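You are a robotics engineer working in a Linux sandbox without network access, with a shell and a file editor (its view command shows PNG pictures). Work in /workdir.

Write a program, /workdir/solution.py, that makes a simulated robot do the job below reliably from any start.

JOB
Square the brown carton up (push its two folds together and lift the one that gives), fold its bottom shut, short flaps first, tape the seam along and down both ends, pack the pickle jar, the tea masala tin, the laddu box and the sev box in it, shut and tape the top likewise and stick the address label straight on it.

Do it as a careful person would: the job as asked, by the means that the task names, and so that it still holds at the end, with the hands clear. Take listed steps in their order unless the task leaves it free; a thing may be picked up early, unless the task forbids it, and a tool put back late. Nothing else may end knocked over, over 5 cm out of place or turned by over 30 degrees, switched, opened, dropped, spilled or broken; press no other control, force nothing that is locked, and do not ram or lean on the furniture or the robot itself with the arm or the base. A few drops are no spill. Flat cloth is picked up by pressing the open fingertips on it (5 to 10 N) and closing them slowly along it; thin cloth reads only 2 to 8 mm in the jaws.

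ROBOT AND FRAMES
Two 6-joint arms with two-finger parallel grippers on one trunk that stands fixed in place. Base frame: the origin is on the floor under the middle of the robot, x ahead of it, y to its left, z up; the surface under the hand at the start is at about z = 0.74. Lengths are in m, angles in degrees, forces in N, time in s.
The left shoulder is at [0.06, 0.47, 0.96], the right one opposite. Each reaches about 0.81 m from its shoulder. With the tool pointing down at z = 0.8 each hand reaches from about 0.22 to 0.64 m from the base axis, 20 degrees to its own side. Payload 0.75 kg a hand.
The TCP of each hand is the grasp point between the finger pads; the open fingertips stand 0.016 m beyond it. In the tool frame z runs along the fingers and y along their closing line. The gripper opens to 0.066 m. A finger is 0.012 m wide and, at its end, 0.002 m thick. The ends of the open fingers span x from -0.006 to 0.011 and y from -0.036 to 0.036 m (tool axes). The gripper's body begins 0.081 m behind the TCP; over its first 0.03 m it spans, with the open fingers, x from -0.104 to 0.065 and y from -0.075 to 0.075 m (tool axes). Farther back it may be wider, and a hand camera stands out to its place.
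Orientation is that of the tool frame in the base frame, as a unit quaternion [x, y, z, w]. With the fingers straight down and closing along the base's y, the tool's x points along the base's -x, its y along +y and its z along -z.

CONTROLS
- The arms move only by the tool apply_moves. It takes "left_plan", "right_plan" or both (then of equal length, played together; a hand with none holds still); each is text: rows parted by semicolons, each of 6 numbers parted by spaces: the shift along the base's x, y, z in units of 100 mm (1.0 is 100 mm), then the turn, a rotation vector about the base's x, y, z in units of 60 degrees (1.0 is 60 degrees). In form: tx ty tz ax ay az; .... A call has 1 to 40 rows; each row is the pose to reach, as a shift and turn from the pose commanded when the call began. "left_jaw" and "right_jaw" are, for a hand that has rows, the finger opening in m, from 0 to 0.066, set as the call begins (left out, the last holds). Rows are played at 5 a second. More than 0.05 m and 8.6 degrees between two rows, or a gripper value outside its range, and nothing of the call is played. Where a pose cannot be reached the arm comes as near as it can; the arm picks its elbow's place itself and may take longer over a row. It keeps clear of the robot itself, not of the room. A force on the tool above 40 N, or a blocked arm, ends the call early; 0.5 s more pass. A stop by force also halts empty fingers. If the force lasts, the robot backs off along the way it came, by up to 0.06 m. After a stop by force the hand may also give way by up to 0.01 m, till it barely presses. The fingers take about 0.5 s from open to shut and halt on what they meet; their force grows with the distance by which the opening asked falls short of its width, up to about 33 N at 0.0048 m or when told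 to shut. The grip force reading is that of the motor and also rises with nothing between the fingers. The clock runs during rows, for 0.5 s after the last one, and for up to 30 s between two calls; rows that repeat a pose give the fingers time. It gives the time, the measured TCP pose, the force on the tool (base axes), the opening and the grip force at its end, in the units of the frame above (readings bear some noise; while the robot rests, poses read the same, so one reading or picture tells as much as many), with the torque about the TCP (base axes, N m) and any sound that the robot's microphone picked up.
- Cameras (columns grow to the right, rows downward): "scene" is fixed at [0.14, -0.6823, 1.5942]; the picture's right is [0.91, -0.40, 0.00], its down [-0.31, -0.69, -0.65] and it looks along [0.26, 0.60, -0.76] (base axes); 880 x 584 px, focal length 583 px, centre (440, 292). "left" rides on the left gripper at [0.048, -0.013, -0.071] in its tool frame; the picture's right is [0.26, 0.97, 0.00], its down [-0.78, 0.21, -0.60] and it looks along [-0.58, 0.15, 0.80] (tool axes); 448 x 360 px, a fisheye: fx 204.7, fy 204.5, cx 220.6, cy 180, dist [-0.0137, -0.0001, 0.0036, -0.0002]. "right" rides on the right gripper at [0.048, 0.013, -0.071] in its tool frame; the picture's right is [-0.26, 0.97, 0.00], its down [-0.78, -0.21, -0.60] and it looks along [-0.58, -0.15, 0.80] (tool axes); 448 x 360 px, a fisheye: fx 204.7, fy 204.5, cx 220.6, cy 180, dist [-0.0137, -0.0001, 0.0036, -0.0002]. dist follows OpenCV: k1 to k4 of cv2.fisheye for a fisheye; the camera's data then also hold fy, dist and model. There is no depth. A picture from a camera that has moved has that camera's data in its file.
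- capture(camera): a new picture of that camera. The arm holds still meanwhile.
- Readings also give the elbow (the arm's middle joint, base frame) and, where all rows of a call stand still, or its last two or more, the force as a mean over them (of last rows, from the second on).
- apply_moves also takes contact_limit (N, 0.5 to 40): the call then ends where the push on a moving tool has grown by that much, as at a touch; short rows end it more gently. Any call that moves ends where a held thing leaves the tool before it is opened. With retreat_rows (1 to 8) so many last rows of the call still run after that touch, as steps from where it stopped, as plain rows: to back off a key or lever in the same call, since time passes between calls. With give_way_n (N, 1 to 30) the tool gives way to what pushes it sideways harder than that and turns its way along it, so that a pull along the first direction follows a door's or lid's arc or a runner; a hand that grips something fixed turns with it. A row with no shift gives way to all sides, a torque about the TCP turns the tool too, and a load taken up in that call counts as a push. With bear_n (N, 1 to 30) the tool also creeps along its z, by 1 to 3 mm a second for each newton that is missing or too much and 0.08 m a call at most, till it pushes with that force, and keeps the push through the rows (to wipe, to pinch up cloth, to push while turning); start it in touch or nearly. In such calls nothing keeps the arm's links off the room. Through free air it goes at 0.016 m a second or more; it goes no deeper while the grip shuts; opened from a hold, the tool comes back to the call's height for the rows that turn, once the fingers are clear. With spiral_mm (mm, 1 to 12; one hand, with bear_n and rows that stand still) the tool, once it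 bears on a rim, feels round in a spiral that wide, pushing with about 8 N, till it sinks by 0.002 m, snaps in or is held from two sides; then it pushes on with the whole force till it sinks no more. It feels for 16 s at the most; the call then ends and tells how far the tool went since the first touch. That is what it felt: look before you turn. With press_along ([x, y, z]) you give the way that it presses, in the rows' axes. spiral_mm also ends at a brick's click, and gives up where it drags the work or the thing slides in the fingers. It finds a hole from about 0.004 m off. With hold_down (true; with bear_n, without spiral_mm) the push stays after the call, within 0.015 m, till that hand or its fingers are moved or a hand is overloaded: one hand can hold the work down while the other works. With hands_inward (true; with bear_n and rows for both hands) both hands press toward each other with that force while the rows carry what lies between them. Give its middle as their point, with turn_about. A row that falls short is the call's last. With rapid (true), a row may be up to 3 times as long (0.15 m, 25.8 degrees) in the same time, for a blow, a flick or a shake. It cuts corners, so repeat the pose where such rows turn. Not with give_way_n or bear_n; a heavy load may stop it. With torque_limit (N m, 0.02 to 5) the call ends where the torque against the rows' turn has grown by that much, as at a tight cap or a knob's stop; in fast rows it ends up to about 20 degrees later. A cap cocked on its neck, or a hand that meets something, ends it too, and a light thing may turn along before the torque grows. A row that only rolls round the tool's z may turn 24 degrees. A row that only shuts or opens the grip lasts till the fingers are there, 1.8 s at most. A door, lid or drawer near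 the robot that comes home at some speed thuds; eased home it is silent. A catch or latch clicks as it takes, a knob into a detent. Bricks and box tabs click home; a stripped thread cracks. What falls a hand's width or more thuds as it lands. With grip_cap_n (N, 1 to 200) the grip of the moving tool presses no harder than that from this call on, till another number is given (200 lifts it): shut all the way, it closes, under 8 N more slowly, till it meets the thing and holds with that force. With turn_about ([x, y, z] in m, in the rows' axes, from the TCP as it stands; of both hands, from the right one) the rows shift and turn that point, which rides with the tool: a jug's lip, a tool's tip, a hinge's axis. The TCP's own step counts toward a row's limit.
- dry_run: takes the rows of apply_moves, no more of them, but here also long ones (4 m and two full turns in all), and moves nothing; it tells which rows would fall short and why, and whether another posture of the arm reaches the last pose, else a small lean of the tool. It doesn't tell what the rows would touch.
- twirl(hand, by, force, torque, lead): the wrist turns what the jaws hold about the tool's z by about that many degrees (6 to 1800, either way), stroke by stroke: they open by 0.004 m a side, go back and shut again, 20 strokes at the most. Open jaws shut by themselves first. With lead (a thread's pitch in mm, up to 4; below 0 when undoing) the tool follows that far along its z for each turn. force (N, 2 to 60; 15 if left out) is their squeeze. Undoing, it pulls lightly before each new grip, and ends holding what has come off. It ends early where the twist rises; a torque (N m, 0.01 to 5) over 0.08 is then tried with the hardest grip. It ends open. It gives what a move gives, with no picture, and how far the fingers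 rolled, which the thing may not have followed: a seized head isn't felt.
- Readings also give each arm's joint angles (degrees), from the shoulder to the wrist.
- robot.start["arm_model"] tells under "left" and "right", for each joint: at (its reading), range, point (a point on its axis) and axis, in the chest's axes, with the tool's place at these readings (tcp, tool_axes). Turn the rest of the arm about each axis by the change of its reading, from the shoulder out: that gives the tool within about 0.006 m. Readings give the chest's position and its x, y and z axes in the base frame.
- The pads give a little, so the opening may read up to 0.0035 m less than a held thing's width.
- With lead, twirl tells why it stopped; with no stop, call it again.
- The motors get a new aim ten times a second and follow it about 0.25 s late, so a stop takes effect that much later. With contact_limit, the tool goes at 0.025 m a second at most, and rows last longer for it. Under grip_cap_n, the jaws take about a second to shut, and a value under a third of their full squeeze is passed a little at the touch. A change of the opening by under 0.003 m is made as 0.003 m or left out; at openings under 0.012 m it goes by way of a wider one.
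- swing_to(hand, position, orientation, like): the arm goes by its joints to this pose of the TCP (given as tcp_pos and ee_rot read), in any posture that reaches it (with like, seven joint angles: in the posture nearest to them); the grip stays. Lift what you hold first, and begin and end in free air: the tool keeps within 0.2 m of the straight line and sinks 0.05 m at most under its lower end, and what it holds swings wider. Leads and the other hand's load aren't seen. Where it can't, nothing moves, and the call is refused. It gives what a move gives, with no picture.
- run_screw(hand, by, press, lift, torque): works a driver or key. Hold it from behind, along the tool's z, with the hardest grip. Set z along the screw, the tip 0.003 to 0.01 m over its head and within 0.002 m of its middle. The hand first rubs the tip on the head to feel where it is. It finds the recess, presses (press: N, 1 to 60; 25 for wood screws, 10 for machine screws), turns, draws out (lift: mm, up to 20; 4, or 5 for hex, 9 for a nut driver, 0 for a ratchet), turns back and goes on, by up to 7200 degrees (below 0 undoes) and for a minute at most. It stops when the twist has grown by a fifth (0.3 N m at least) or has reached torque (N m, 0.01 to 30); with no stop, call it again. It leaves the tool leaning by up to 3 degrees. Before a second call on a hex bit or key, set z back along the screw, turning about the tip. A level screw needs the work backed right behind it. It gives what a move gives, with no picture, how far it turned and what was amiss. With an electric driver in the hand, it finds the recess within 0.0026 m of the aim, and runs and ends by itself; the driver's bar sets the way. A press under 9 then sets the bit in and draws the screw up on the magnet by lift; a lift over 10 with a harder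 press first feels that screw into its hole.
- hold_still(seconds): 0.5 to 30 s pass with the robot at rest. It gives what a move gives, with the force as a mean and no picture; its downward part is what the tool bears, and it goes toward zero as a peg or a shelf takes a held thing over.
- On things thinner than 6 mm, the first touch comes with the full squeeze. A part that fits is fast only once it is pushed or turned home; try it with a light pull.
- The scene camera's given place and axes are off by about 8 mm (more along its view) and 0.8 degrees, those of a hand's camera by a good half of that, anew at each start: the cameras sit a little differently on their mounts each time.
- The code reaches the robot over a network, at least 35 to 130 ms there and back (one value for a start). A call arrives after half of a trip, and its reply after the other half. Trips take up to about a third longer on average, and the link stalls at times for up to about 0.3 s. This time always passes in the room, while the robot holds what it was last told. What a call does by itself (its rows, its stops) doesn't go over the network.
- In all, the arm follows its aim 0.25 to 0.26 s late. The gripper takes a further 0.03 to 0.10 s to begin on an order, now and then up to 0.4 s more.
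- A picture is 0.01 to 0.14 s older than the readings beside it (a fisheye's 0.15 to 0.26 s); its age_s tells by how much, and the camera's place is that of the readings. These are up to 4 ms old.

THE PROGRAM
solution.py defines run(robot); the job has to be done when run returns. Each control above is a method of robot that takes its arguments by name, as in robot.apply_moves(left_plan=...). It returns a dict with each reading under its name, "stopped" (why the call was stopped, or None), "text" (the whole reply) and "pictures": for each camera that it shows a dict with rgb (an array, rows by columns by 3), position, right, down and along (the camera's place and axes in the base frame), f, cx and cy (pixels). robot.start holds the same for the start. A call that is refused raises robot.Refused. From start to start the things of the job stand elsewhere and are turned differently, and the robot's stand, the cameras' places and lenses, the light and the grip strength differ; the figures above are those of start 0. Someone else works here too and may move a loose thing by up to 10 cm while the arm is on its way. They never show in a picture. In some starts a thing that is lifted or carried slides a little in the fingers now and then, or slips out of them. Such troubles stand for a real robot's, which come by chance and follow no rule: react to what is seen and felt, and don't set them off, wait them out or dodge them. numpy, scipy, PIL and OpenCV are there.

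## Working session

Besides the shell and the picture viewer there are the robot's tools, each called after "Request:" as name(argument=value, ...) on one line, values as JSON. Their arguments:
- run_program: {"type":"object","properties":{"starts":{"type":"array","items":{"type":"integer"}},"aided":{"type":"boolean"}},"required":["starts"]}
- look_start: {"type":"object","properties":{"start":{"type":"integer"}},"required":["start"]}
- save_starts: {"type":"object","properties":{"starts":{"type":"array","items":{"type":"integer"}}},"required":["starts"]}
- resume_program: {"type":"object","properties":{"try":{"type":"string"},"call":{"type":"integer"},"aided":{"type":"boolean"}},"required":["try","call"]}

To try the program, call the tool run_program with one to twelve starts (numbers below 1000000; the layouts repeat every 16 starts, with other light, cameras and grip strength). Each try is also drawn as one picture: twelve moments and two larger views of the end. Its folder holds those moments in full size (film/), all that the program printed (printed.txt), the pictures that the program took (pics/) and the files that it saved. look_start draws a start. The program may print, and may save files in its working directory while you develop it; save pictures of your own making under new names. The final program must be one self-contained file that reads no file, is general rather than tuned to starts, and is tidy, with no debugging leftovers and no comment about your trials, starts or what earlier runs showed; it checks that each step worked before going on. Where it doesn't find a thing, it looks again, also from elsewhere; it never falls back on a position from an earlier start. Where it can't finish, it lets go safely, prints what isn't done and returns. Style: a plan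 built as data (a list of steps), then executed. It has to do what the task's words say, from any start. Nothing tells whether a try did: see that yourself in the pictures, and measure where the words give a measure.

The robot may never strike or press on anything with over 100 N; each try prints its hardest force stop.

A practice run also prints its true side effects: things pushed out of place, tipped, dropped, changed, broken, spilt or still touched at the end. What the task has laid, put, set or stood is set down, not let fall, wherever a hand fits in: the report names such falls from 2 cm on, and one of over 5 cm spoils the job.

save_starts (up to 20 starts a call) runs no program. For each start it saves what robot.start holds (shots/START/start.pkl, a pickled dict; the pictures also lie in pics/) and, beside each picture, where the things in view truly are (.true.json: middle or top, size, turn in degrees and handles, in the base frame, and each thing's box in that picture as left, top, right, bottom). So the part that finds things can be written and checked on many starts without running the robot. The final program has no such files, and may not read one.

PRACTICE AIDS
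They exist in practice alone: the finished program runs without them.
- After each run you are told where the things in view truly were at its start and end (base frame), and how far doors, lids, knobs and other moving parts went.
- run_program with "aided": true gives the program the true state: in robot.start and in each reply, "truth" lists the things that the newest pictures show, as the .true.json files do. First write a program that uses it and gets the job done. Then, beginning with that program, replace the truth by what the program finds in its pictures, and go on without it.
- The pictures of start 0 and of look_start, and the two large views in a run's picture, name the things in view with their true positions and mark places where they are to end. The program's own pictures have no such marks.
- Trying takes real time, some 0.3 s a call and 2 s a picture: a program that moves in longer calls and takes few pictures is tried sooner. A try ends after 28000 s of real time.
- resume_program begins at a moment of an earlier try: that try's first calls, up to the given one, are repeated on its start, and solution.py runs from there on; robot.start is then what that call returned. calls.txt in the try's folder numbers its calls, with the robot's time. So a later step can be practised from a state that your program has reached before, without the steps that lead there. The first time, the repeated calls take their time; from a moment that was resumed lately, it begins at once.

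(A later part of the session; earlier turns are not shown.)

```bash
cd /workdir; for s in 1 3 5 6 7 8 11 12 13 14 15; do echo "## $s"; sed -n '/== 26/,/== 27/p' runs/083_start$s/log.txt | head -30 | grep -v vantage | cut -c1-130 | sed -n '3,26p' | grep -v "^ *mv.*('l', \[.*('r'" | awk '{printf "%s |", $0} END {print ""}' | sed 's/  */ /g; s/<<run_path>.Pose object at 0x[0-9a-f]*>//g' | cut -c1-1200; done
```

```text
## 1
 mv 440 ('l', [1, -2, 9, 0, -1, 0], [4, 0, 2]) | mv 441 ('r', [2, 2, 4, 0, 2, 0], [-1, 0, -3]) | find [442] address label [ 388. -455.] 8.6 q0.86 0.2s err [6. 5.] 0.6 | choose take_label right 0.0095 (, 45, 38, True) | mv 443 ('r', [-1, 3, 0, 0, 0, 0], [2, -2, 3]) | find [444] address label [ 390. -453.] 7.9 q0.88 0.1s err [8. 7.] -0.1 | mv 445 ('r', [1, -3, -1, 0, 0, 0], [-2, 1, 1]) | mv 446 ('r', [-1, 1, 1, 0, 0, 0], [-1, 1, 1]) | mv 447 ('r', [0, 0, 1, 0, 0, 0], [-8, -4, 11]) | mv 448 ('r', [0, 0, 0, 0, 0, 1], [0, 0, -3]) | choose lay_label right 0.0174 [] | choose lay_label left 0.0022 ((45.55400233312004), 25, 40, 0) <4 L0 other arm> | mv 450 ('r', [2, -3, -10, -1, 0, -1], [-1, 2, 1]) | mv 451 ('r', [-1, 1, 4, 0, 0, 0], [-1, -2, 1]) | mv 452 ('l', [-3, 2, -12, 2, 0, 1], [-4, 4, 1]) | mv 453 ('l', [1, 2, -3, 0, 0, 0], [1, 0, 1]) | mv 454 ('l', [-1, -2, 5, -1, 0, 0], [-3, 3, 6]) | mv 455 ('r', [1, 1, -2, 0, 0, 0], [0, 1, 0]) | mv 456 ('r', [0, -1, -1, 0, 0, 0], [-2, -2, 0]) | mv 457 ('r', [2, -1, 0, 0, 0, 0], [1, 5, -2]) | mv 458 ('l', [0, -2, 1, 0, 0, 0], [0, 0, -2]) | track [461] (391 -96 -45.3 th90.0 n90 f90 l90 r90 R0) q0.59 0.2s true (388 -101 -45.8 th89.6 n90 f90 l90 r90 R
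## 3
 mv 426 ('l', [2, -2, 5, 1, 0, 0], [3, 0, 2]) | mv 427 ('r', [1, 2, 6, 0, 0, 1], [4, -1, 0]) | find [428] address label [ 403. -497.] 0.7 q0.93 0.2s err [10. -2.] 0.7 | choose take_label right 0.0102 (, -50, 38, True) | mv 429 ('r', [0, 0, 4, 0, 1, 1], [2, 1, 2]) | find [430] address label [ 409. -496.] 0.2 q0.78 0.1s err [16. -1.] 0.2 | mv 431 ('r', [2, -1, -1, 0, 0, 0], [-2, -1, 2]) | mv 432 ('r', [0, 0, 0, 0, 0, 0], [-2, -1, 1]) | mv 433 ('r', [-1, -1, 4, 0, -2, -1], [-11, 4, 14]) | mv 434 ('r', [-1, -1, 1, 0, 0, -1], [0, 0, -3]) | choose lay_label right 0.0177 [] | choose lay_label left 0.0196 ((55.74136825831298), 25, 20, 270) | mv 436 ('r', [-3, 1, -8, -1, 2, 1], [2, 0, 0]) | mv 437 ('r', [2, 1, 2, 0, 0, 0], [-3, 0, 1]) | mv 438 ('l', [-1, 1, -10, 1, 0, 1], [-3, 6, 0]) | mv 439 ('l', [1, 2, -3, 0, 0, 0], [1, -2, 1]) | mv 440 ('l', [2, -1, 9, -1, 0, 0], [1, 3, 9]) | mv 441 ('r', [-3, -1, -4, 0, 1, 0], [3, 0, -2]) | mv 442 ('r', [0, -1, -1, 0, 0, 0], [-2, 0, 2]) | mv 443 ('r', [2, 0, -1, 0, 0, 0], [3, 0, -1]) | mv 444 ('l', [-2, -1, 2, 0, 0, 0], [0, 0, -2]) | track [447] (370 -136 -34.4 th90.0 n90 f90 l90 r90 R0) q0.63 0.2s true (361 -134 -34.6 th89.2 n90 f90 l90 r90 R0) | labe
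## 5
 mv 400 ('l', [-1, -5, 6, 1, 0, 0], [2, 0, 2]) | mv 401 ('r', [-1, 2, 4, -1, 1, 1], [4, 1, 1]) | find [402] address label [ 381. -462.] 6.9 q0.82 0.2s err [-2. -3.] 0.9 | choose take_label right 0.0034 (, -80, 38, False) | mv 403 ('r', [5, -2, 0, -1, 0, 0], [0, -1, 2]) | mv 404 ('r', [-1, -2, 3, 0, 0, 0], [-2, -1, 1]) | mv 405 ('r', [0, 1, 0, 0, 0, 0], [-1, -1, 3]) | mv 406 ('r', [1, 0, 4, -1, -2, 0], [-5, -1, 16]) | mv 407 ('r', [-1, -2, 1, 0, 0, 0], [1, 1, -2]) | choose lay_label right 0.0168 [] | choose lay_label left 0.0196 ((54.606384013795775), 25, 20, 270) | narrow route | mv 409 ('r', [-1, 2, -6, -1, 2, 0], [1, 0, 3]) | mv 410 ('r', [2, 2, 3, 0, 0, 0], [-1, 1, 3]) | mv 411 ('l', [2, 4, -11, 1, 1, 0], [-3, 7, 0]) | mv 412 ('l', [-2, 2, -1, 0, 0, 0], [2, -1, 2]) | mv 413 ('l', [1, -3, 7, -1, -1, 0], [-2, 4, 3]) | mv 414 ('r', [0, -2, -2, 0, 0, 0], [1, 2, -3]) | mv 415 ('r', [0, -1, -2, 0, 0, 0], [-2, 0, 1]) | mv 416 ('r', [2, -1, -1, 0, 0, 0], [2, 0, -3]) | mv 417 ('l', [0, -3, 2, 0, 0, 0], [0, 1, -2]) | track [420] (364 -140 -36.3 th90.0 n90 f90 l90 r90 R0) q0.70 0.2s true (363 -136 -36.3 th90.0 n90 f90 l90 r90 R0) | label [-0.0047 -0.0184 -1.1764] 0.92 |
## 6
 mv 450 ('l', [-1, -3, 11, 0, -1, 0], [2, -1, 1]) | mv 451 ('r', [1, -2, 1, 0, 2, 0], [0, 0, -2]) | find [452] address label [ 442. -471.] 3.8 q0.93 0.2s err [-10. -11.] -1.2 | choose take_label right 0.0167 (, 65, 30, True) | mv 453 ('r', [0, 3, 3, 0, 0, -1], [2, -3, -3]) | find [454] address label [ 450. -471.] 3.0 q0.77 0.1s err [ -2. -11.] -2.0 | mv 455 ('r', [0, 1, -1, 0, 0, 0], [-2, 2, 1]) | mv 456 ('r', [0, 0, 0, 0, 0, 0], [-2, 1, 2]) | mv 457 ('r', [3, 0, 8, 1, -2, 0], [-3, 0, 18]) | mv 458 ('r', [2, -1, 0, 0, 0, 0], [-1, 1, -3]) | choose lay_label right 0.0167 [] | choose lay_label left -0.0013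 ((51.39567051188118), 25, 40, 0) <1 L0 joints [54. 65. 26. 20. 42. 85.]..[54. 66. 30. 22. 47. 88.] | mv 460 ('r', [-1, -4, -5, -1, 1, -1], [-2, -2, 1]) | mv 461 ('r', [-1, 1, 2, 0, 0, 0], [0, -2, 2]) | mv 462 ('l', [-1, 1, -9, 1, 0, 0], [2, -1, 1]) | mv 463 ('l', [-2, 3, -8, 1, 1, 0], [-1, 0, 2]) | mv 464 ('l', [0, -2, 4, 0, 0, 0], [-8, 8, 3]) | mv 465 ('r', [1, 0, -2, 0, 0, 0], [1, 2, -2]) | mv 466 ('r', [0, 0, -1, 0, 0, 0], [0, -2, 3]) | mv 467 ('r', [1, -1, -1, 0, 0, 0], [1, 2, -3]) | mv 468 ('l', [5, -2, 13, -1, -1, 0], [5, -5, -1]) | track [471] (432 -123 -38.5 th90.0 n90 f90 l
## 7
 mv 389 ('l', [1, -2, 5, 1, 0, 0], [2, -1, 1]) | mv 390 ('r', [-1, 1, 1, -1, 0, 1], [4, 0, 0]) | find [391] address label [ 412. -459.] 3.9 q0.87 0.2s err [-0. -1.] -0.1 | choose take_label right 0.0148 (, -45, 38, True) | mv 392 ('r', [1, -1, 5, 0, 1, 1], [0, 1, 1]) | find [393] address label [ 417. -460.] 2.8 q0.76 0.1s err [ 5. -2.] -1.2 | mv 394 ('r', [1, 2, 1, 0, -1, 0], [-3, -1, 2]) | mv 395 ('r', [0, 0, -2, 0, 0, 0], [-2, -1, 2]) | mv 396 ('r', [2, -1, 5, 0, -2, -1], [-8, 0, 22]) | mv 397 ('r', [0, 0, 1, 0, 0, 0], [0, 0, -2]) | choose lay_label right 0.0176 [] | choose lay_label left 0.0196 ((57.5836876050723), 25, 20, 270) | mv 398 ('r', [-1, 0, -3, 0, 2, 0], [0, -1, 1]) | mv 399 ('r', [0, -1, 1, 0, 0, 0], [-3, -1, 2]) | mv 400 ('l', [-1, 4, -10, 1, 1, 1], [-2, 4, 0]) | mv 401 ('l', [-1, 1, -4, 0, 0, 0], [0, 0, 1]) | mv 402 ('l', [0, -1, 7, -1, 0, 0], [-1, 3, 8]) | mv 403 ('r', [-1, 0, -4, 0, 0, 0], [0, 0, -3]) | mv 404 ('r', [0, 0, -3, 0, 0, 0], [-3, -1, 1]) | mv 405 ('r', [0, 0, -2, 0, 0, 0], [0, 0, -2]) | mv 406 ('l', [2, -5, 4, -1, 0, 0], [0, 0, -2]) | track [409] (375 -125 -32.3 th90.0 n90 f90 l90 r90 R0) q0.60 0.2s true (368 -124 -32.3 th91.0 n90 f90 l90 r90 R0) | lab
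## 8
 mv 479 ('l', [1, 0, 8, 0, 0, 0], [2, 0, 1]) | mv 480 ('r', [2, 3, 1, -1, 1, 0], [1, 0, -3]) | find [481] address label [ 390. -396.] -0.6 q0.83 0.2s err [-3. -1.] -0.6 | choose take_label right 0.0091 (, -65, 38, False) | mv 482 ('r', [-1, -1, 2, -1, 1, 0], [1, 0, 1]) | mv 483 ('r', [1, 0, 0, 0, 0, 0], [-1, -2, 2]) | mv 484 ('r', [0, 0, -1, 0, 0, 0], [-2, -3, 2]) | mv 485 ('r', [1, 0, 6, -1, -1, 0], [-5, -1, 17]) | mv 486 ('r', [1, 1, 0, 0, 0, 0], [0, 0, -2]) | choose lay_label right 0.0179 [] | choose lay_label left 0.0197 ((72.53089452304691), 10, 20, 210) | mv 487 ('r', [-3, 0, -7, -1, 2, 0], [1, 1, 2]) | mv 488 ('r', [1, 1, 2, 0, 0, 0], [-5, -1, 2]) | mv 489 ('l', [-2, 0, -10, 0, 0, 0], [-3, 5, 1]) | mv 490 ('l', [-2, 4, -3, 1, 0, 0], [0, 1, 2]) | mv 491 ('l', [0, -2, 6, -1, 0, 0], [-4, 5, 4]) | mv 492 ('r', [-1, -2, -4, 0, 1, 0], [2, 1, -2]) | mv 493 ('r', [0, -1, -3, 0, 0, 0], [-3, 0, 1]) | mv 494 ('r', [-1, -2, -4, 0, 0, 0], [4, 1, -2]) | mv 495 ('l', [2, -1, 4, -1, 0, 0], [0, -1, -2]) | track [498] (411 -65 -18.2 th90.0 n90 f90 l90 r90 R0) q0.66 0.2s true (412 -62 -17.9 th90.6 n90 f90 l90 r90 R0) | label [ 0.001 -0.0164 0.1757] 0.91 |== 27 press the label down [498] sim 11
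## 11
 mv 466 ('l', [0, -3, 6, 1, 0, 0], [3, 0, 1]) | mv 467 ('r', [0, 2, 3, 0, 1, 1], [5, -2, 1]) | find [468] address label [ 406. -560.] -0.3 q0.83 0.2s err [-15. -9.] -0.3 | choose take_label right 0.0148 (, -45, 38, True) | mv 469 ('r', [1, -2, 6, 0, 1, 1], [2, 0, 2]) | find [470] address label [ 410. -560.] -0.8 q0.86 0.1s err [-11. -9.] -0.8 | mv 471 ('r', [1, 0, 1, 0, 0, 0], [-3, 0, 3]) | mv 472 ('r', [-1, 1, -4, 0, 1, 0], [-2, -1, 1]) | mv 473 ('r', [1, 0, 3, 0, -1, -1], [-10, 4, 14]) | mv 474 ('r', [-1, -2, 0, 0, 0, -1], [1, 0, -4]) | choose lay_label right 0.0176 [] | choose lay_label left 0.0196 ((55.30657339677937), 25, 20, 270) | mv 475 ('r', [0, 1, -3, 0, 1, 1], [1, 0, 2]) | mv 476 ('r', [-1, -1, 0, 0, 1, 0], [-4, -1, 2]) | mv 477 ('l', [-1, 2, -13, 1, 1, 0], [-3, 6, 0]) | mv 478 ('l', [1, 2, -1, 0, 0, 0], [1, -1, 1]) | mv 479 ('l', [1, -1, 7, 0, -1, 0], [0, 2, 6]) | mv 480 ('r', [2, 1, 1, 0, 0, 0], [3, 0, -3]) | mv 481 ('r', [1, -1, -1, 0, 0, 0], [-3, 0, 0]) | mv 482 ('r', [1, 0, -2, 0, 0, 0], [2, 0, -2]) | mv 483 ('l', [-1, -2, 3, 0, 0, 0], [0, 0, -2]) | track [486] (363 -131 -34.6 th90.0 n90 f90 l90 r90 R0) q0.60 0.2s true (369 -123 -34.5 th90.6 n90 f90 l90 r90 R0) | la
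## 12
 mv 447 ('l', [0, -1, 4, 0, 0, 0], [3, 0, 1]) | mv 448 ('r', [1, 4, 3, -1, 2, -1], [0, -1, -1]) | find [449] address label [ 381. -345.] 2.3 q0.91 0.2s err [1. 4.] 0.3 | choose take_label right 0.0115 (, 75, 38, True) | mv 450 ('r', [0, -1, 4, -1, 0, -1], [1, -2, -4]) | find [451] address label [ 382. -344.] 2.5 q0.89 0.1s err [2. 5.] 0.5 | mv 452 ('r', [0, 1, -1, 0, 0, 0], [-2, 0, 2]) | mv 453 ('r', [0, 2, -1, 0, 0, 0], [-1, 1, 0]) | mv 454 ('r', [0, 0, 5, 1, -1, 1], [-7, -4, 14]) | mv 455 ('r', [0, 2, -1, 0, 0, 1], [-1, 2, -3]) | choose lay_label right 0.0165 [] | choose lay_label left 0.018 ((82.68306940965863), 40, 0, 330) | mv 456 ('r', [3, -3, -6, -1, 0, 0], [-3, -3, 1]) | mv 457 ('r', [-3, -1, 0, 0, 0, 0], [2, 2, 2]) | mv 458 ('l', [-3, -1, -8, 2, 0, 0], [-2, 2, 0]) | mv 459 ('l', [3, 5, -3, 0, 0, 0], [1, -1, 2]) | mv 460 ('l', [2, 0, 5, -1, 0, 0], [-1, 3, 5]) | mv 461 ('r', [0, 0, -2, 0, 0, 0], [-1, 0, -2]) | mv 462 ('r', [0, 1, -2, 0, 0, 0], [2, 2, -4]) | mv 463 ('r', [0, 1, -2, 0, 0, 0], [2, 3, -3]) | mv 464 ('l', [1, -3, 2, 0, 0, 0], [1, 0, -2]) | track [467] (423 -11 -8.7 th90.0 n90 f90 l90 r90 R0) q0.69 0.2s true (428 -15 -9.0 th90.8 n90 f90 l90 r90 R0) | label [ 0.000
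## 13
 mv 431 ('l', [3, -3, 9, 1, 0, 0], [4, -1, 0]) | mv 432 ('r', [0, 2, 3, -1, 0, 1], [3, 0, 0]) | find [433] address label [ 407. -496.] -3.4 q0.85 0.2s err [ 5. -1.] 0.6 | choose take_label right 0.0148 (, -45, 38, True) | mv 434 ('r', [2, 0, 3, 0, 1, 1], [2, 2, 2]) | find [435] address label [ 413. -497.] -4.7 q0.68 0.1s err [11. -2.] -0.7 | mv 436 ('r', [0, -2, -2, 0, 0, 0], [-2, -2, 2]) | mv 437 ('r', [-2, 2, -1, 0, 0, 0], [-2, -1, 1]) | mv 438 ('r', [-1, -1, 2, 0, 0, -1], [-11, 3, 14]) | mv 439 ('r', [0, 0, 4, 0, 0, -1], [0, 0, -3]) | choose lay_label right 0.0176 [] | choose lay_label left 0.0196 ((56.79106887012951), 25, 20, 270) | mv 440 ('r', [1, -2, -8, 0, 1, 1], [2, 1, 2]) | mv 441 ('r', [0, 0, 2, 0, 0, 0], [-3, -1, 1]) | mv 442 ('l', [-2, 0, -13, 1, 0, 0], [-3, 6, 0]) | mv 443 ('l', [0, 3, -1, 0, 0, 0], [0, -1, 3]) | mv 444 ('l', [1, -2, 7, -1, -1, 0], [-2, 7, 5]) | mv 445 ('r', [1, 1, -2, 0, 0, 0], [1, 0, -1]) | mv 446 ('r', [-1, 1, 0, 0, 0, 0], [-3, 0, 0]) | mv 447 ('r', [-1, 2, 3, 0, 0, 0], [-1, 0, -2]) | mv 448 ('l', [-1, -3, 1, 0, 0, 0], [1, 2, -3]) | track [451] (361 -127 -33.0 th90.0 n90 f90 l90 r90 R0) q0.59 0.2s true (355 -125 -34.2 th91.0 n90 f90 l90 r90 R0) | l
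## 14
 mv 523 ('l', [-1, -1, 6, 0, 0, 0], [4, -1, 1]) | mv 524 ('r', [5, 0, 6, 0, 3, -1], [1, 0, -1]) | find [525] address label [ 380. -397.] -2.6 q0.79 0.2s err [6. 5.] 0.4 | choose take_label right 0.0115 (, 75, 38, True) | mv 526 ('r', [2, 3, 2, -1, 1, -1], [2, -1, 1]) | find [527] address label [ 381. -394.] -3.7 q0.76 0.1s err [7. 8.] -0.7 | mv 528 ('r', [0, 0, 0, 0, 0, 0], [-2, 0, 2]) | mv 529 ('r', [0, 1, 0, 0, 0, 0], [-1, 1, 3]) | mv 530 ('r', [0, 0, 3, 1, -1, 0], [-5, -4, 14]) | mv 531 ('r', [-1, 0, -1, 0, 0, 0], [-1, 0, -3]) | choose lay_label right 0.0165 [] | choose lay_label left 0.0127 ((77.57409809858495), 40, 20, 180) | mv 532 ('r', [-2, 0, -10, -1, 0, 0], [-3, -2, 2]) | mv 533 ('r', [1, -4, 3, 0, 0, 0], [5, 3, 1]) | mv 534 ('l', [-2, 1, -12, 0, 1, 0], [-5, 5, 0]) | mv 535 ('l', [-2, 1, -2, 0, 0, 0], [0, 0, 3]) | mv 536 ('l', [1, -3, 10, -1, -1, 0], [-3, 2, 7]) | mv 537 ('r', [2, 0, 0, 0, 0, 0], [-2, -4, 3]) | mv 538 ('r', [0, 0, -1, 0, 0, 0], [2, 1, -3]) | mv 539 ('r', [1, 1, -3, 0, 0, 0], [2, 2, -3]) | mv 540 ('l', [4, -4, 1, 0, 0, 0], [-1, 0, -2]) | track [543] (473 -34 -12.7 th90.0 n90 f90 l90 r90 R0) q0.67 0.2s true (468 -40 -13.1 th90.0 n90 f90 l90 r90 R0) | label 
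## 15
 mv 391 ('l', [3, -1, 4, 0, 0, 0], [3, -1, 0]) | mv 392 ('r', [0, 0, 6, -1, 0, 1], [3, 0, 0]) | find [393] address label [ 385. -505.] 2.3 q0.93 0.2s err [-5. -2.] 0.3 | choose take_label right 0.0079 (, -70, 38, False) | mv 394 ('r', [3, -2, 2, -1, 1, -1], [-2, -1, 3]) | mv 395 ('r', [0, 1, 0, 0, 0, 0], [-2, -2, 3]) | mv 396 ('r', [-1, 0, 0, 0, 0, 0], [-1, 0, 3]) | mv 397 ('r', [1, 0, 6, -1, -2, 0], [-6, 0, 20]) | mv 398 ('r', [-1, 1, 0, 0, 0, -1], [0, -1, -3]) | choose lay_label right 0.0172 [] | choose lay_label left 0.0196 ((55.04138499860235), 25, 20, 270) | mv 401 ('r', [-1, 0, -5, 0, 1, 1], [0, 0, 2]) | mv 402 ('r', [0, 2, 2, 0, 0, 0], [-3, 3, 2]) | mv 403 ('l', [-5, 4, -12, 1, 1, 0], [-4, 6, 0]) | mv 404 ('l', [4, 2, -1, 0, 0, 0], [0, 0, 1]) | mv 405 ('l', [3, -2, 9, -1, -1, 0], [1, 2, 8]) | mv 406 ('r', [0, -2, -3, 0, 0, 0], [3, 1, -3]) | mv 407 ('r', [0, -1, -3, 0, 0, 0], [-3, 1, 2]) | mv 408 ('r', [1, -1, -1, 0, 0, 0], [2, 1, -3]) | mv 409 ('l', [1, -5, 1, 0, -1, 0], [0, 1, -2]) | track [412] (369 -138 -34.8 th90.0 n90 f90 l90 r90 R0) q0.65 0.2s true (370 -136 -35.0 th90.4 n90 f90 l90 r90 R0) | label [-0.0039 -0.0199 -1.359 ] 0.91 |== 27 press the label down [412] sim 96
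```

```bash
cd /workdir; python3 -c "
from PIL import Image
import glob
im=Image.open('runs/083_start1/film.png'); print(im.size)
im=Image.open(sorted(glob.glob('runs/083_start1/film/*'))[-1]); print(im.size)
"; cat runs/083_start1/printed.txt | tail -5
```

```text
(1280, 1000)
(640, 400)
```

View /workdir/runs/083_start11/film.png

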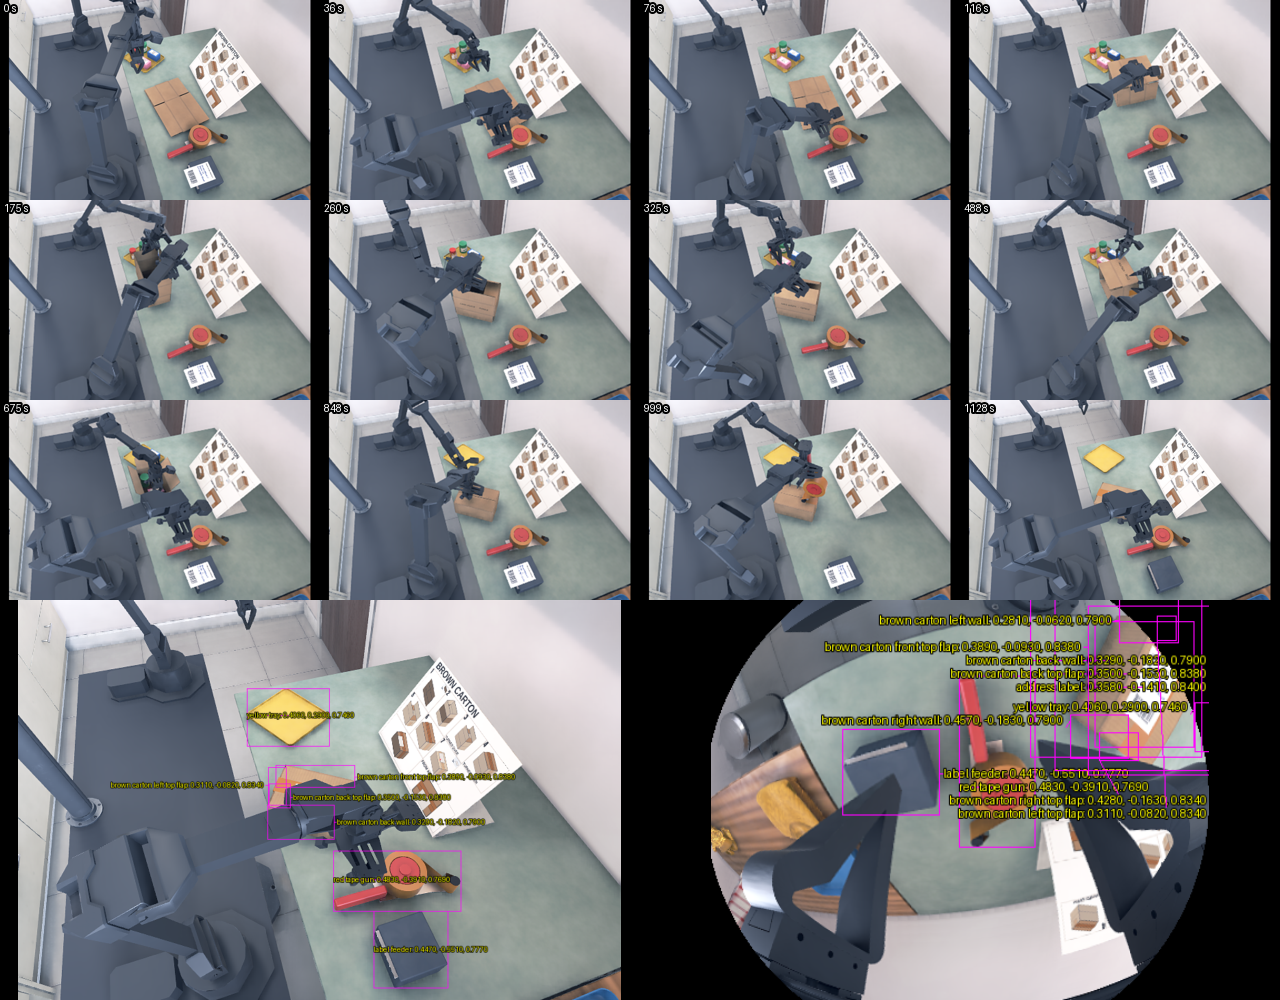

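```bash
cd /workdir; cat > dev/ends.py <<'E'
# ends.py RUN [cam] : the last pictures of each start of a run
import sys,glob,re
from PIL import Image,ImageDraw
run=sys.argv[1]; dirs=sorted(glob.glob(f'/workdir/runs/{int(run):03d}_start*'),key=lambda d:int(d.split('start')[1]))
if len(sys.argv)>2: dirs=[d for d in dirs if d.split('start')[1] in sys.argv[2].split(',')]
w,h=336,270
W=Image.new('RGB',(w*4,h*((len(dirs)+1)//2)))
for i,d in enumerate(dirs):
    for j,cam in enumerate(('left','right')):
        f=sorted(glob.glob(d+f'/pics/*_{cam}.png'),key=lambda f:int(f.split('/')[-1].split('_')[0]))[-1]
        im=Image.open(f).crop((56,0,56+w,h)); ImageDraw.Draw(im).text((2,2),d.split('start')[1]+cam[0],fill='red')
        W.paste(im,((i%2*2+j)*w,i//2*h))
W.save('/tmp/a.png')
E
python3 dev/ends.py 83
```

```text
(no output)
```

View /tmp/a.png

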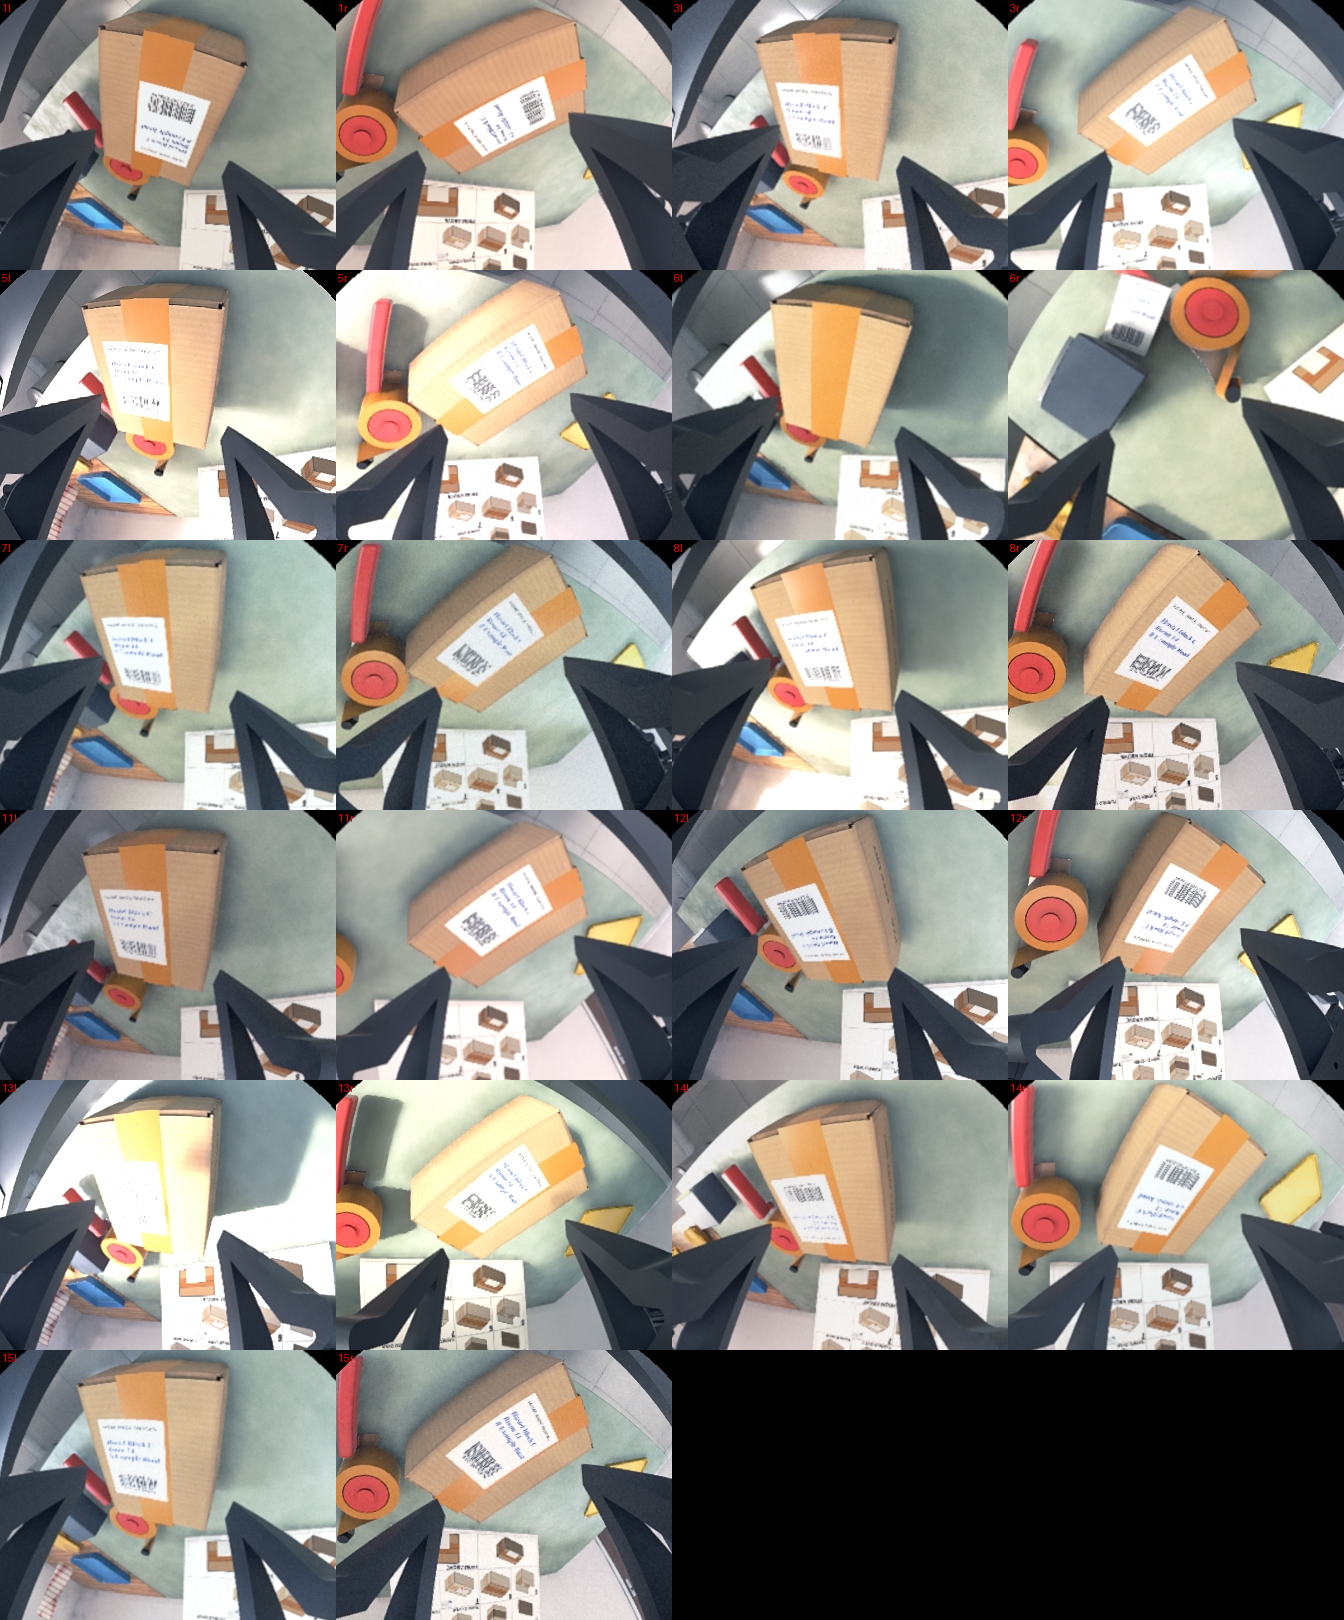

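```bash
cd /workdir; python3 -c "
from PIL import Image
a=Image.open('start0/pics/000_scene.png'); print(a.size)
import glob
W=Image.new('RGB',(1400,700))
W.paste(a.crop((500,60,800,360)).resize((700,700),Image.LANCZOS),(0,0))
b=Image.open('runs/083_start7/pics/'+sorted(__import__('os').listdir('runs/083_start7/pics'))[-1]).rotate(180)
W.paste(b.crop((120,0,360,240)).resize((700,700),Image.LANCZOS),(700,0))
W.save('/tmp/a.png')"; cat start0/pics/000_scene.json | head -40
```

```text
(880, 584)
{"position": [0.14, -0.6823, 1.5942], "right": [0.9144, -0.4048, 0.0], "down": [-0.3069, -0.6933, -0.652], "along": [0.2639, 0.5962, -0.7582], "f": 583.4, "cx": 440.0, "cy": 292.0, "age_s": 0.08}
```

View /tmp/a.png

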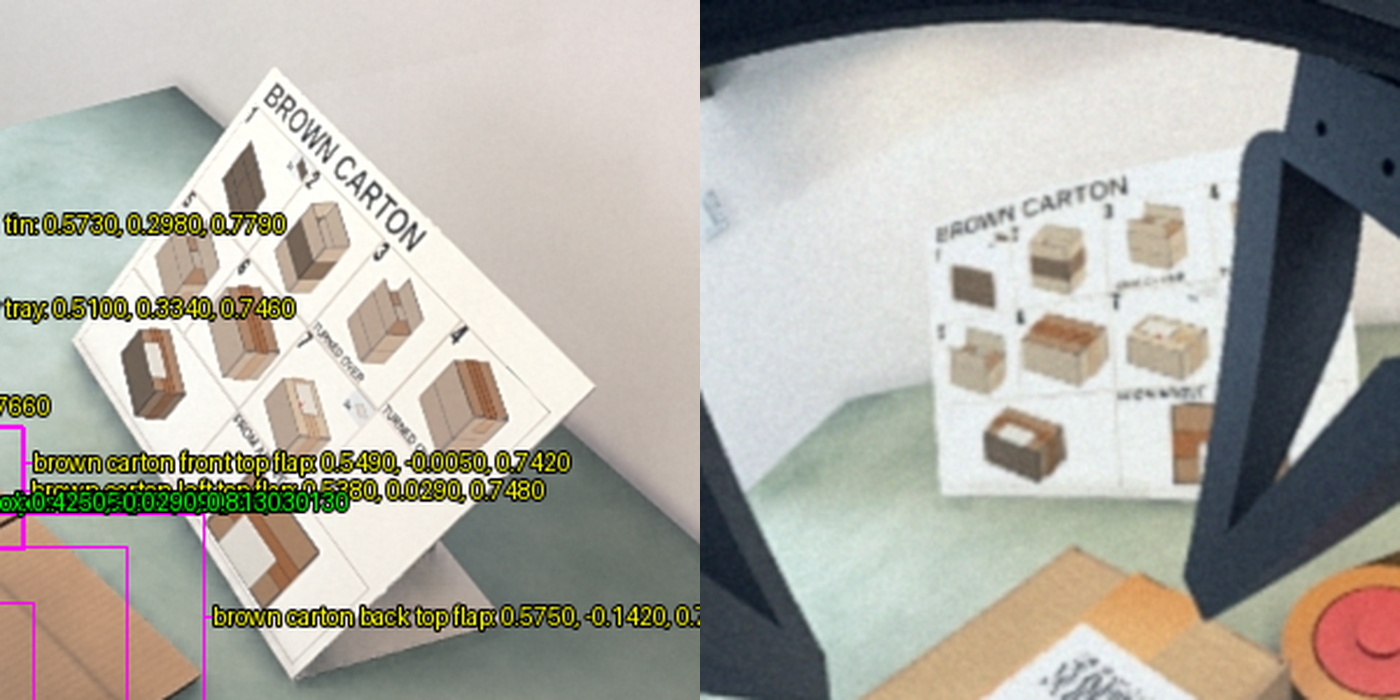

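```bash
cd /workdir; cat src/h_job.py; cat src/k_flaps.py
```

```text
# ---------------------------------------------------------------- what is known, and looking

def carried(grip, balls):
    """Balls given in a thing's frame, in that of the tool that holds it."""
    return np.c_[grip.inv() @ balls[:, :3], balls[:, 3]]


class Job(Rig):
    """The rig together with what is known of the things round it."""

    def __init__(self, robot):
        super().__init__(robot)
        self.mounts = {hand: self.read(hand).inv() @ View(robot.start["pictures"][hand]).pose for hand in HANDS}
        self.carton = self.post = self.edge = None
        self.views = []
        self.guesses = []
        self.places = {}
        self.gun_rest = self.gun_home = None
        self.held = {}
        self.attempt = 0
        self.fold_offset = 0.0

    def note_carton(self, carton):
        self.carton = carton
        self.solids.update({name: [solid] for name, solid in zip(PANELS, carton.solids())})

    @contextmanager
    def supposing(self, carton, *later):
        """For planning: as if the carton were so, and the later places of it were taken as well."""
        known = self.carton
        self.note_carton(carton)
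        self.solids["later"] = [solid for each in later for solid in each.solids()]
        try:
            yield
        finally:
            self.note_carton(known)
            self.solids["later"] = []

    def note_thing(self, name, pose):
        self.places[name] = pose
        self.solids[name] = parts_at(name, pose)

    def note_held(self, hand, name, grip, balls):
        """Takes note of a thing in a hand: the tool's pose in the thing's frame, and balls that cover the thing."""
        self.held[hand] = (name, grip)
        self.load[hand] = carried(grip, balls)
        if name != LABEL:
            self.solids.pop(name, None)

    def note_let_go(self, hand):
        self.held.pop(hand, None)
        self.load[hand] = np.zeros((0, 4))

    def holds(self, name):
        return self.held.get(THINGS[name].hand, [None])[0] == name

    def open_jaws(self, *hands):
        return {hand: 0.066 for hand in hands if hand not in self.held}

    def carton_room(self, carton):
        """The least gap between the carton, were it so, and the things round it or the edge of the table."""
        points = carton.points()
        gaps = [solid.distance(points).min() for name, solids in self.solids.items()
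                if name not in PANELS + ("table",) for solid in solids]
        feet = points[points[:, 2] < TABLE + 0.008]
        return min(gaps + list((feet - self.edge.p) @ self.edge.R[:, 0] + 0.04))

    def vantage(self, hand, target, azimuth, dip, distance, beside=None):
        """A tool pose from which the hand's camera sees a target, looking about that way and that far down."""
        def legs(hand, swing, rise, roll, further):
            R = turn(Z, azimuth + swing) @ turn(Y, dip + rise) @ turn(X, roll)
            camera = tool(target - (distance + further) * R[:, 0], R[:, 0], -R[:, 2]) @ Pose(R=turn(X, -22))
            return [Leg([camera @ self.mounts[hand].inv()], 0.066)]
        options = product((0, -20, 20), (0, -12, 12), range(-150, 151, 30), (0, 0.05))
        option = self.choose(hand, options, legs, lambda swing, rise, roll, further: 1e-4 * (abs(swing) + abs(rise)) + 0.05 * further, beside)
        return legs(hand, *option)[0].poses[0]

    def peek(self, hand, target, azimuth, dip, distance):
        self.travel(**{hand: self.vantage(hand, target, azimuth, dip, distance)}, jaws=self.open_jaws(hand), rest=2)
        return self.view(hand)

    def look(self, *guesses):
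        """Looks at the carton with both hands, if need be from several sides, and takes note of how it is."""
        guesses = guesses or tuple(dict.fromkeys([self.carton, *self.guesses]))
        self.guesses += guesses
        self.note_carton(guesses[0])
        target, views = self.carton.pose.p + 0.02 * Z, []
        for swing, dip, distance in ((0, 52, 0.28), (20, 65, 0.3), (-20, 42, 0.33)):
            poses, beside = {}, np.array([[(0, 0, 0, 0)]])
            for hand in HANDS:
                azimuth = heading(target - shoulder(hand)) - SIDE[hand] * swing
                poses[hand] = self.vantage(hand, target, azimuth, dip, distance, beside)
                beside = self.sweep(hand, Leg([poses[hand]], 0.066))
            self.travel(**poses, jaws=self.open_jaws(*HANDS), rest=2)
            views += [self.view(hand) for hand in HANDS]
            carton, quality = track_carton(views, guesses)
            if quality < 0.38:
                carton, quality = track_carton(views, [roam(views, guess) for guess in guesses])
            if quality >= 0.38:
                self.note_carton(carton)
                self.views, self.guesses = views, [carton]
                return carton
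        raise Failure("the carton can't be made out")

    def scan(self, hand, dip=75):
        """Pictures that between them show a hand's side of the table."""
        targets = [vec(x, ZONES[hand][0][1], TABLE + 0.04) for x in (0.41, 0.55)]
        return [self.peek(hand, target, heading(target - shoulder(hand)), dip, 0.3) for target in targets]

    def find(self, name):
        """Looks for a thing close up where it was, else on its whole side of the table, and takes note of it."""
        hand = THINGS[name].hand
        for dip in (75, 60, 85):
            near, quality = self.places.get(name), 0.0
            if near:
                target = near @ focus(name)
                pose, quality = find_thing([self.peek(hand, target, heading(target - shoulder(hand)), dip, 0.2)], name, near)
            if quality < 0.5:
                pose, quality = find_thing(self.scan(hand, dip), name)
            if quality > 0.42:
                self.note_thing(name, pose)
                if near and np.linalg.norm(pose @ focus(name) - target) < 0.04:
                    return pose
        raise Failure(f"the {name} can't be found")

    def confirm(self, name):
        """Makes sure, from where the hand is, that a thing still rests where it did. Returns its pose."""
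        known = self.places[name]
        pose, quality = find_thing([self.view(THINGS[name].hand)], name, known, 0)
        if quality < 0.42 or np.linalg.norm(pose @ focus(name) - known @ focus(name)) > 0.02:
            raise Failure(f"the {name} isn't where it was")
        self.note_thing(name, pose)
        return pose

    def glance(self, *hands):
        """The carton as it looks from where the hands are, how well it fits and how far it has shifted."""
        carton, quality = track_carton([self.view(hand) for hand in hands], [self.carton], rigid=True)
        return carton, quality, carton.pose.gap(self.carton.pose)[0]

    def confirm_carton(self, *hands):
        """Makes sure that the carton is still where it was, and takes note of its exact place."""
        carton, quality, shift = self.glance(*hands)
        if quality > 0.3 and shift < 0.015:
            self.note_carton(carton if quality > 0.45 else self.carton)
        elif self.attempt < 2 or quality > 0.55:
            raise Failure("the carton isn't where it was")

    def mind_carton(self):
        """Stops short if the carton has clearly been moved."""
        _, quality, shift = self.glance(*HANDS)
        if quality > 0.45 and shift > 0.025 and self.attempt < 3:
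            raise Failure("the carton has been moved")

    def park(self, *hands):
        away = [hand for hand in hands if self.goal(hand).gap(parked(hand))[0] > 0.03]
        if away:
            self.travel(**{hand: parked(hand) for hand in away})


def attitudes(out, leans, sways=range(-45, 46, 15), rolls=range(0, 360, 45)):
    """Options for a hand that points down: the way out, its lean toward that and across it, and its roll."""
    return list(product([heading(out)], leans, sways, rolls))


def attitude(azimuth, lean, sway, roll):
    return turn(Z, azimuth) @ turn(X, -sway) @ turn(Y, lean) @ turn(Z, roll) @ turn(Y, 180)


def tips_at(point, R):
    """The tool's pose with the middle of its fingertips at a point."""
    return Pose(point, R).ahead(-0.016)


def calibrate(job):
    """Looks at the flat carton from many sides with both hands, and so learns its place and the arms' errors."""
    rough, score = max((search_flat(job.view(camera)) for camera in ("scene", "right")), key=lambda find: find[1])
    sightings, views = [], []
    for hand in HANDS[::-1]:
        job.park(other(hand))
        for pose in survey_poses(hand, rough.p, job.mounts[hand]):
            if sum(sighting["hand"] == hand for sighting in sightings) < 7:
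                job.move(**{hand: pose}, speed=0.2, spin=40, by_joints=True, rest=2)
                views.append((hand, job.view(hand)))
                sightings += filter(None, [sight_flat(views[-1][1], hand)])
    if min(sum(sighting["hand"] == hand for sighting in sightings) for hand in HANDS) < 4:
        raise Failure("the flat carton can't be made out")
    errors, flat, misfits = solve_errors(sightings, sightings[-1]["rough"])
    LOG('calibrated', flat.p, heading(flat.R[:, 0]), misfits.round(1), [errors[h].values for h in HANDS])
    if (misfits > 8).sum() > 2:
        raise Failure("the pictures of the flat carton don't agree")
    job.errors = errors
    for hand, view in views:
        view.pose = errors[hand].true_camera(view.read, view.joints)
    job.edge = find_table_edge([view for _, view in views])
    if job.edge is None:
        raise Failure("the edge of the table can't be made out")
    job.note_carton(Carton(*flat.p[:2], heading(flat.R[:, 0]), 2.0, roll=90.0))


def survey(job):
    """Finds the goods, the tape gun and the label."""
    for hand in HANDS:
        views = job.scan(hand)
        for name in (name for name, thing in THINGS.items() if thing.hand == hand):
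            pose, quality = find_thing(views, name)
            if quality > 0.25:
                job.note_thing(name, pose)
            if quality < 0.5:
                job.find(name)
    middle = np.mean([job.places[name].p for name in GOODS], axis=0)
    job.solids["tray"] = [block((0, 0, 0.006), (0.215, 0.215, 0.012)).placed(flat_pose(*middle[:2], heading(job.places[LADDU].R[:, 0])))]


# ---------------------------------------------------------------- folding the flaps

# Where a fingertip goes: the flap's angle, the distance from its hinge and the height over the middle of its board.
RAISE = ((0, 0.055, 0.006), (8, 0.055, 0.006))
FOLD_SHORT = RAISE + ((35, 0.055, 0.006), (60, 0.048, 0.006), (90, 0.035, 0.006), (110, 0.034, 0.004), (126, 0.034, 0.001))
FOLD_OVER_GOODS = FOLD_SHORT[:5] + ((95, 0.034, 0.004), (100, 0.034, 0.001))
FOLD_LONG = RAISE + ((40, 0.055, 0.006), (65, 0.05, 0.006), (90, 0.04, 0.004), (90, 0.04, 0.001))
SPREAD = ((0, 0.052, -0.006), (-30, 0.05, -0.006), (-60, 0.048, -0.006), (-90, 0.045, -0.006))
# A flap that gives more readily than the opposite one is pushed near its hinge, or the carton would slide away under it.
SPREAD_FURTHER = tuple((angle, radius - 0.022, height) for angle, radius, height in SPREAD)


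def stroke(carton, wall, stops, along, *form):
    """A hand's way through stops, from just behind the flap as it stands."""
    angle = getattr(carton, wall)
    if stops == SPREAD:
        stops = ((max(angle, 0) + 14, 0.088, -0.006), (max(angle, 0) + 12, 0.06, -0.006)) + (SPREAD_FURTHER if angle < -15 else stops)
    else:
        c, s = cos_sin(min(angle, 0))
        stops = ((0, FLAP * c + 0.02, 0.024 - FLAP * s), (0, 0.05 * c, 0.024 - FLAP * s)) + stops
    R = attitude(*form)
    return [tips_at(carton.flap(wall, angle) @ vec(along, height, radius), R).ahead(0.004) for angle, radius, height in stops]


def flaps_seen(job, angles, *others):
    """The carton after its flaps were bent to rest at these angles. Flaps that were bent thrice over are taken to lie so."""
    job.look(job.carton.but(**angles), *others)
    if job.attempt > 1:
        job.note_carton(job.carton.but(**angles))
    return job.carton


def push_flaps(job, walls, stops, leans, seconds, back, right_jaws=0.0):
    """Both hands push opposite flaps through their stops, hold them there and go back through some of the stops.

    Open jaws keep both fingertips on their flap, so that the carton can't turn away."""
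    keep_post(job)
    carton = job.carton
    walls, stops, jaws = (dict(zip(HANDS, pair)) for pair in (walls, stops, (0.0, right_jaws)))

    def legs(hand, *form):
        way = stroke(carton, walls[hand], stops[hand], 0.0, *form)
        return [Leg(way[:1], jaws[hand]), Leg(way, jaws[hand], PANELS, [wall + " flap" for wall in walls.values()])]
    forms = job.choose_pair({hand: attitudes(carton.panel(walls[hand]).R[:, 1], leans, *([0], (0, 180)) if jaws[hand] else ())
                             for hand in HANDS}, legs, lambda azimuth, lean, *_: 1e-4 * (max(leans) - lean))
    ways = {hand: legs(hand, *forms[hand])[1].poses for hand in HANDS}
    job.travel(**{hand: ways[hand][0] for hand in HANDS}, jaws=jaws, rest=2)
    job.mind_carton()
    job.move(**{hand: ways[hand][1:] for hand in HANDS}, speed=0.06, free=False)
    job.wait(seconds)
    job.move(**{hand: [way[i] for i in back] + [way[back[-1]].ahead(-0.05)] for hand, way in ways.items()}, speed=0.1)
    return flaps_seen(job, {walls[hand]: 0.58 * stops[hand][-1][0] for hand in HANDS}, carton)


def fold_short_flaps(job):
    left = FOLD_OVER_GOODS if job.carton.under else FOLD_SHORT
    carton = push_flaps(job, ("left", "right"), (left, FOLD_SHORT), (-5, 5, 15, 25), 6, (6, 5))
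    if min(carton.left, carton.right) < 48:
        raise Failure("the short flaps don't stay folded")


def spread_flaps(job, *walls):
    carton = push_flaps(job, walls, (SPREAD, SPREAD), (-10, 0, 10, 20, 30), 2, (4, 3), 0.066)
    if max(getattr(carton, wall) for wall in walls) > -30:
        raise Failure("the flaps don't stay spread")


def raise_flaps(job, *walls):
    carton = push_flaps(job, walls, (RAISE, RAISE), (-15, -5, 5, 15, 25), 2, (2,))
    if min(getattr(carton, wall) for wall in walls) < -28:
        raise Failure("the flaps don't stay up")


def wedge(carton, tilt, sway, flip, across):
    """The way of the open right hand that holds both short flaps down, one by a tip and one by a flank."""
    R = turn(X, sway) @ turn(Y, tilt)
    return [carton.top @ tool(vec(x, across, z) + R @ vec(0.034, 0, 0.016), R @ -Z, R @ X * flip)
            for x, z in ((-0.062, 0.085), (-0.062, 0.04), (-0.049, -0.007))]


def push_long_flap(job, hand, wall, alongs):
    """Pushes a long flap shut and keeps the finger on it. Returns the way back."""
    def legs(hand, *option):
        return [Leg(stroke(job.carton, wall, FOLD_LONG, *option), 0.0, PANELS, [wall + " flap"])]
    options = [(along, *form) for along in alongs for form in attitudes(job.carton.panel(wall).R[:, 1], (5, 15, 25, 35))]
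    way = legs(hand, *job.choose(hand, options, legs, lambda along, *form: 0.15 * abs(along - alongs[0])))[0].poses
    job.travel(**{hand: way[0]}, jaws={hand: 0.0}, rest=1)
    job.move(**{hand: way[1:]}, speed=0.06, rest=1, free=False)
    job.note_carton(job.carton.but(**{wall: 90.0}))
    return way[6:2:-1] + [way[3].ahead(-0.03)]


def cover_short_flaps(job):
    """With the short flaps held down, brings the far flap over them. Returns the way of the left hand, which still holds it."""
    if min(job.carton.left, job.carton.right) < 48:
        fold_short_flaps(job)
    carton = job.carton
    arc = [carton.toward(carton.but(far=46.0), share) for share in np.linspace(0, 1, 5)]

    def legs(hand, *option):
        if hand == "right":
            return [Leg(wedge(carton, *option), 0.066, ignore=("left flap", "right flap"))]
        return [Leg([pinch(step, "far", *option, away=away)], width, ignore=FLAPS[1:])
                for step, away, width in ((arc[0], 1, 0.03), (arc[0], 0, 0.03), (arc[-1], 0, 0.004))]
    job.solids["far flap"] = [step.solids()[PANELS.index("far flap")] for step in arc]
    options = job.choose_pair({"left": product((-75, -68), (1, -1), [-0.088], [0.022]),
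                               "right": product((24, 28), range(-30, 31, 5), (1, -1), (-0.03, -0.02, -0.01, 0))}, legs)
    job.note_carton(carton)
    grips = [pinch(step, "far", *options["left"]) for step in arc]
    holding = wedge(carton, *options["right"])
    job.travel(left=grips[0].ahead(-0.045), right=holding[0], jaws={"left": 0.03, "right": 0.066}, rest=2)
    job.mind_carton()
    job.move(left=grips[0], speed=0.05, rest=1)
    job.move(jaws={"left": 0.0}, rest=4, free=False)
    if job.width("left") < 0.0012:
        raise Failure("the far flap was missed")
    job.move(right=holding[1:], speed=0.06, rest=1, free=False)
    job.move(left=grips[1:], spin=20, rest=1, free=False)
    job.move(right=holding[1::-1], speed=0.08)
    job.note_carton(arc[-1].but(left=88.0, right=88.0))
    return grips


def fold_long_flaps(job):
    """Brings both long flaps over the short ones and creases them shut."""
    keep_post(job)
    grips = cover_short_flaps(job) if max(job.carton.near, job.carton.far) < 30 else None
    right = push_long_flap(job, "right", "near", (0.035, 0.02, 0.0, -0.02))
    if grips:
        job.move(left=grips[2], jaws={"left": 0.03}, rest=1)
        job.move(left=grips[2].ahead(-0.085))
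        job.note_carton(job.carton.but(far=25.0))
    left = push_long_flap(job, "left", "far", (-0.03, -0.015, -0.045, -0.06))
    job.wait(6)
    job.move(left=left, right=right, speed=0.08)
    carton = flaps_seen(job, dict(near=52.0, far=50.0, left=87.0, right=87.0))
    if min(carton.near, carton.far) < 40:
        raise Failure("the long flaps don't stay folded")
```

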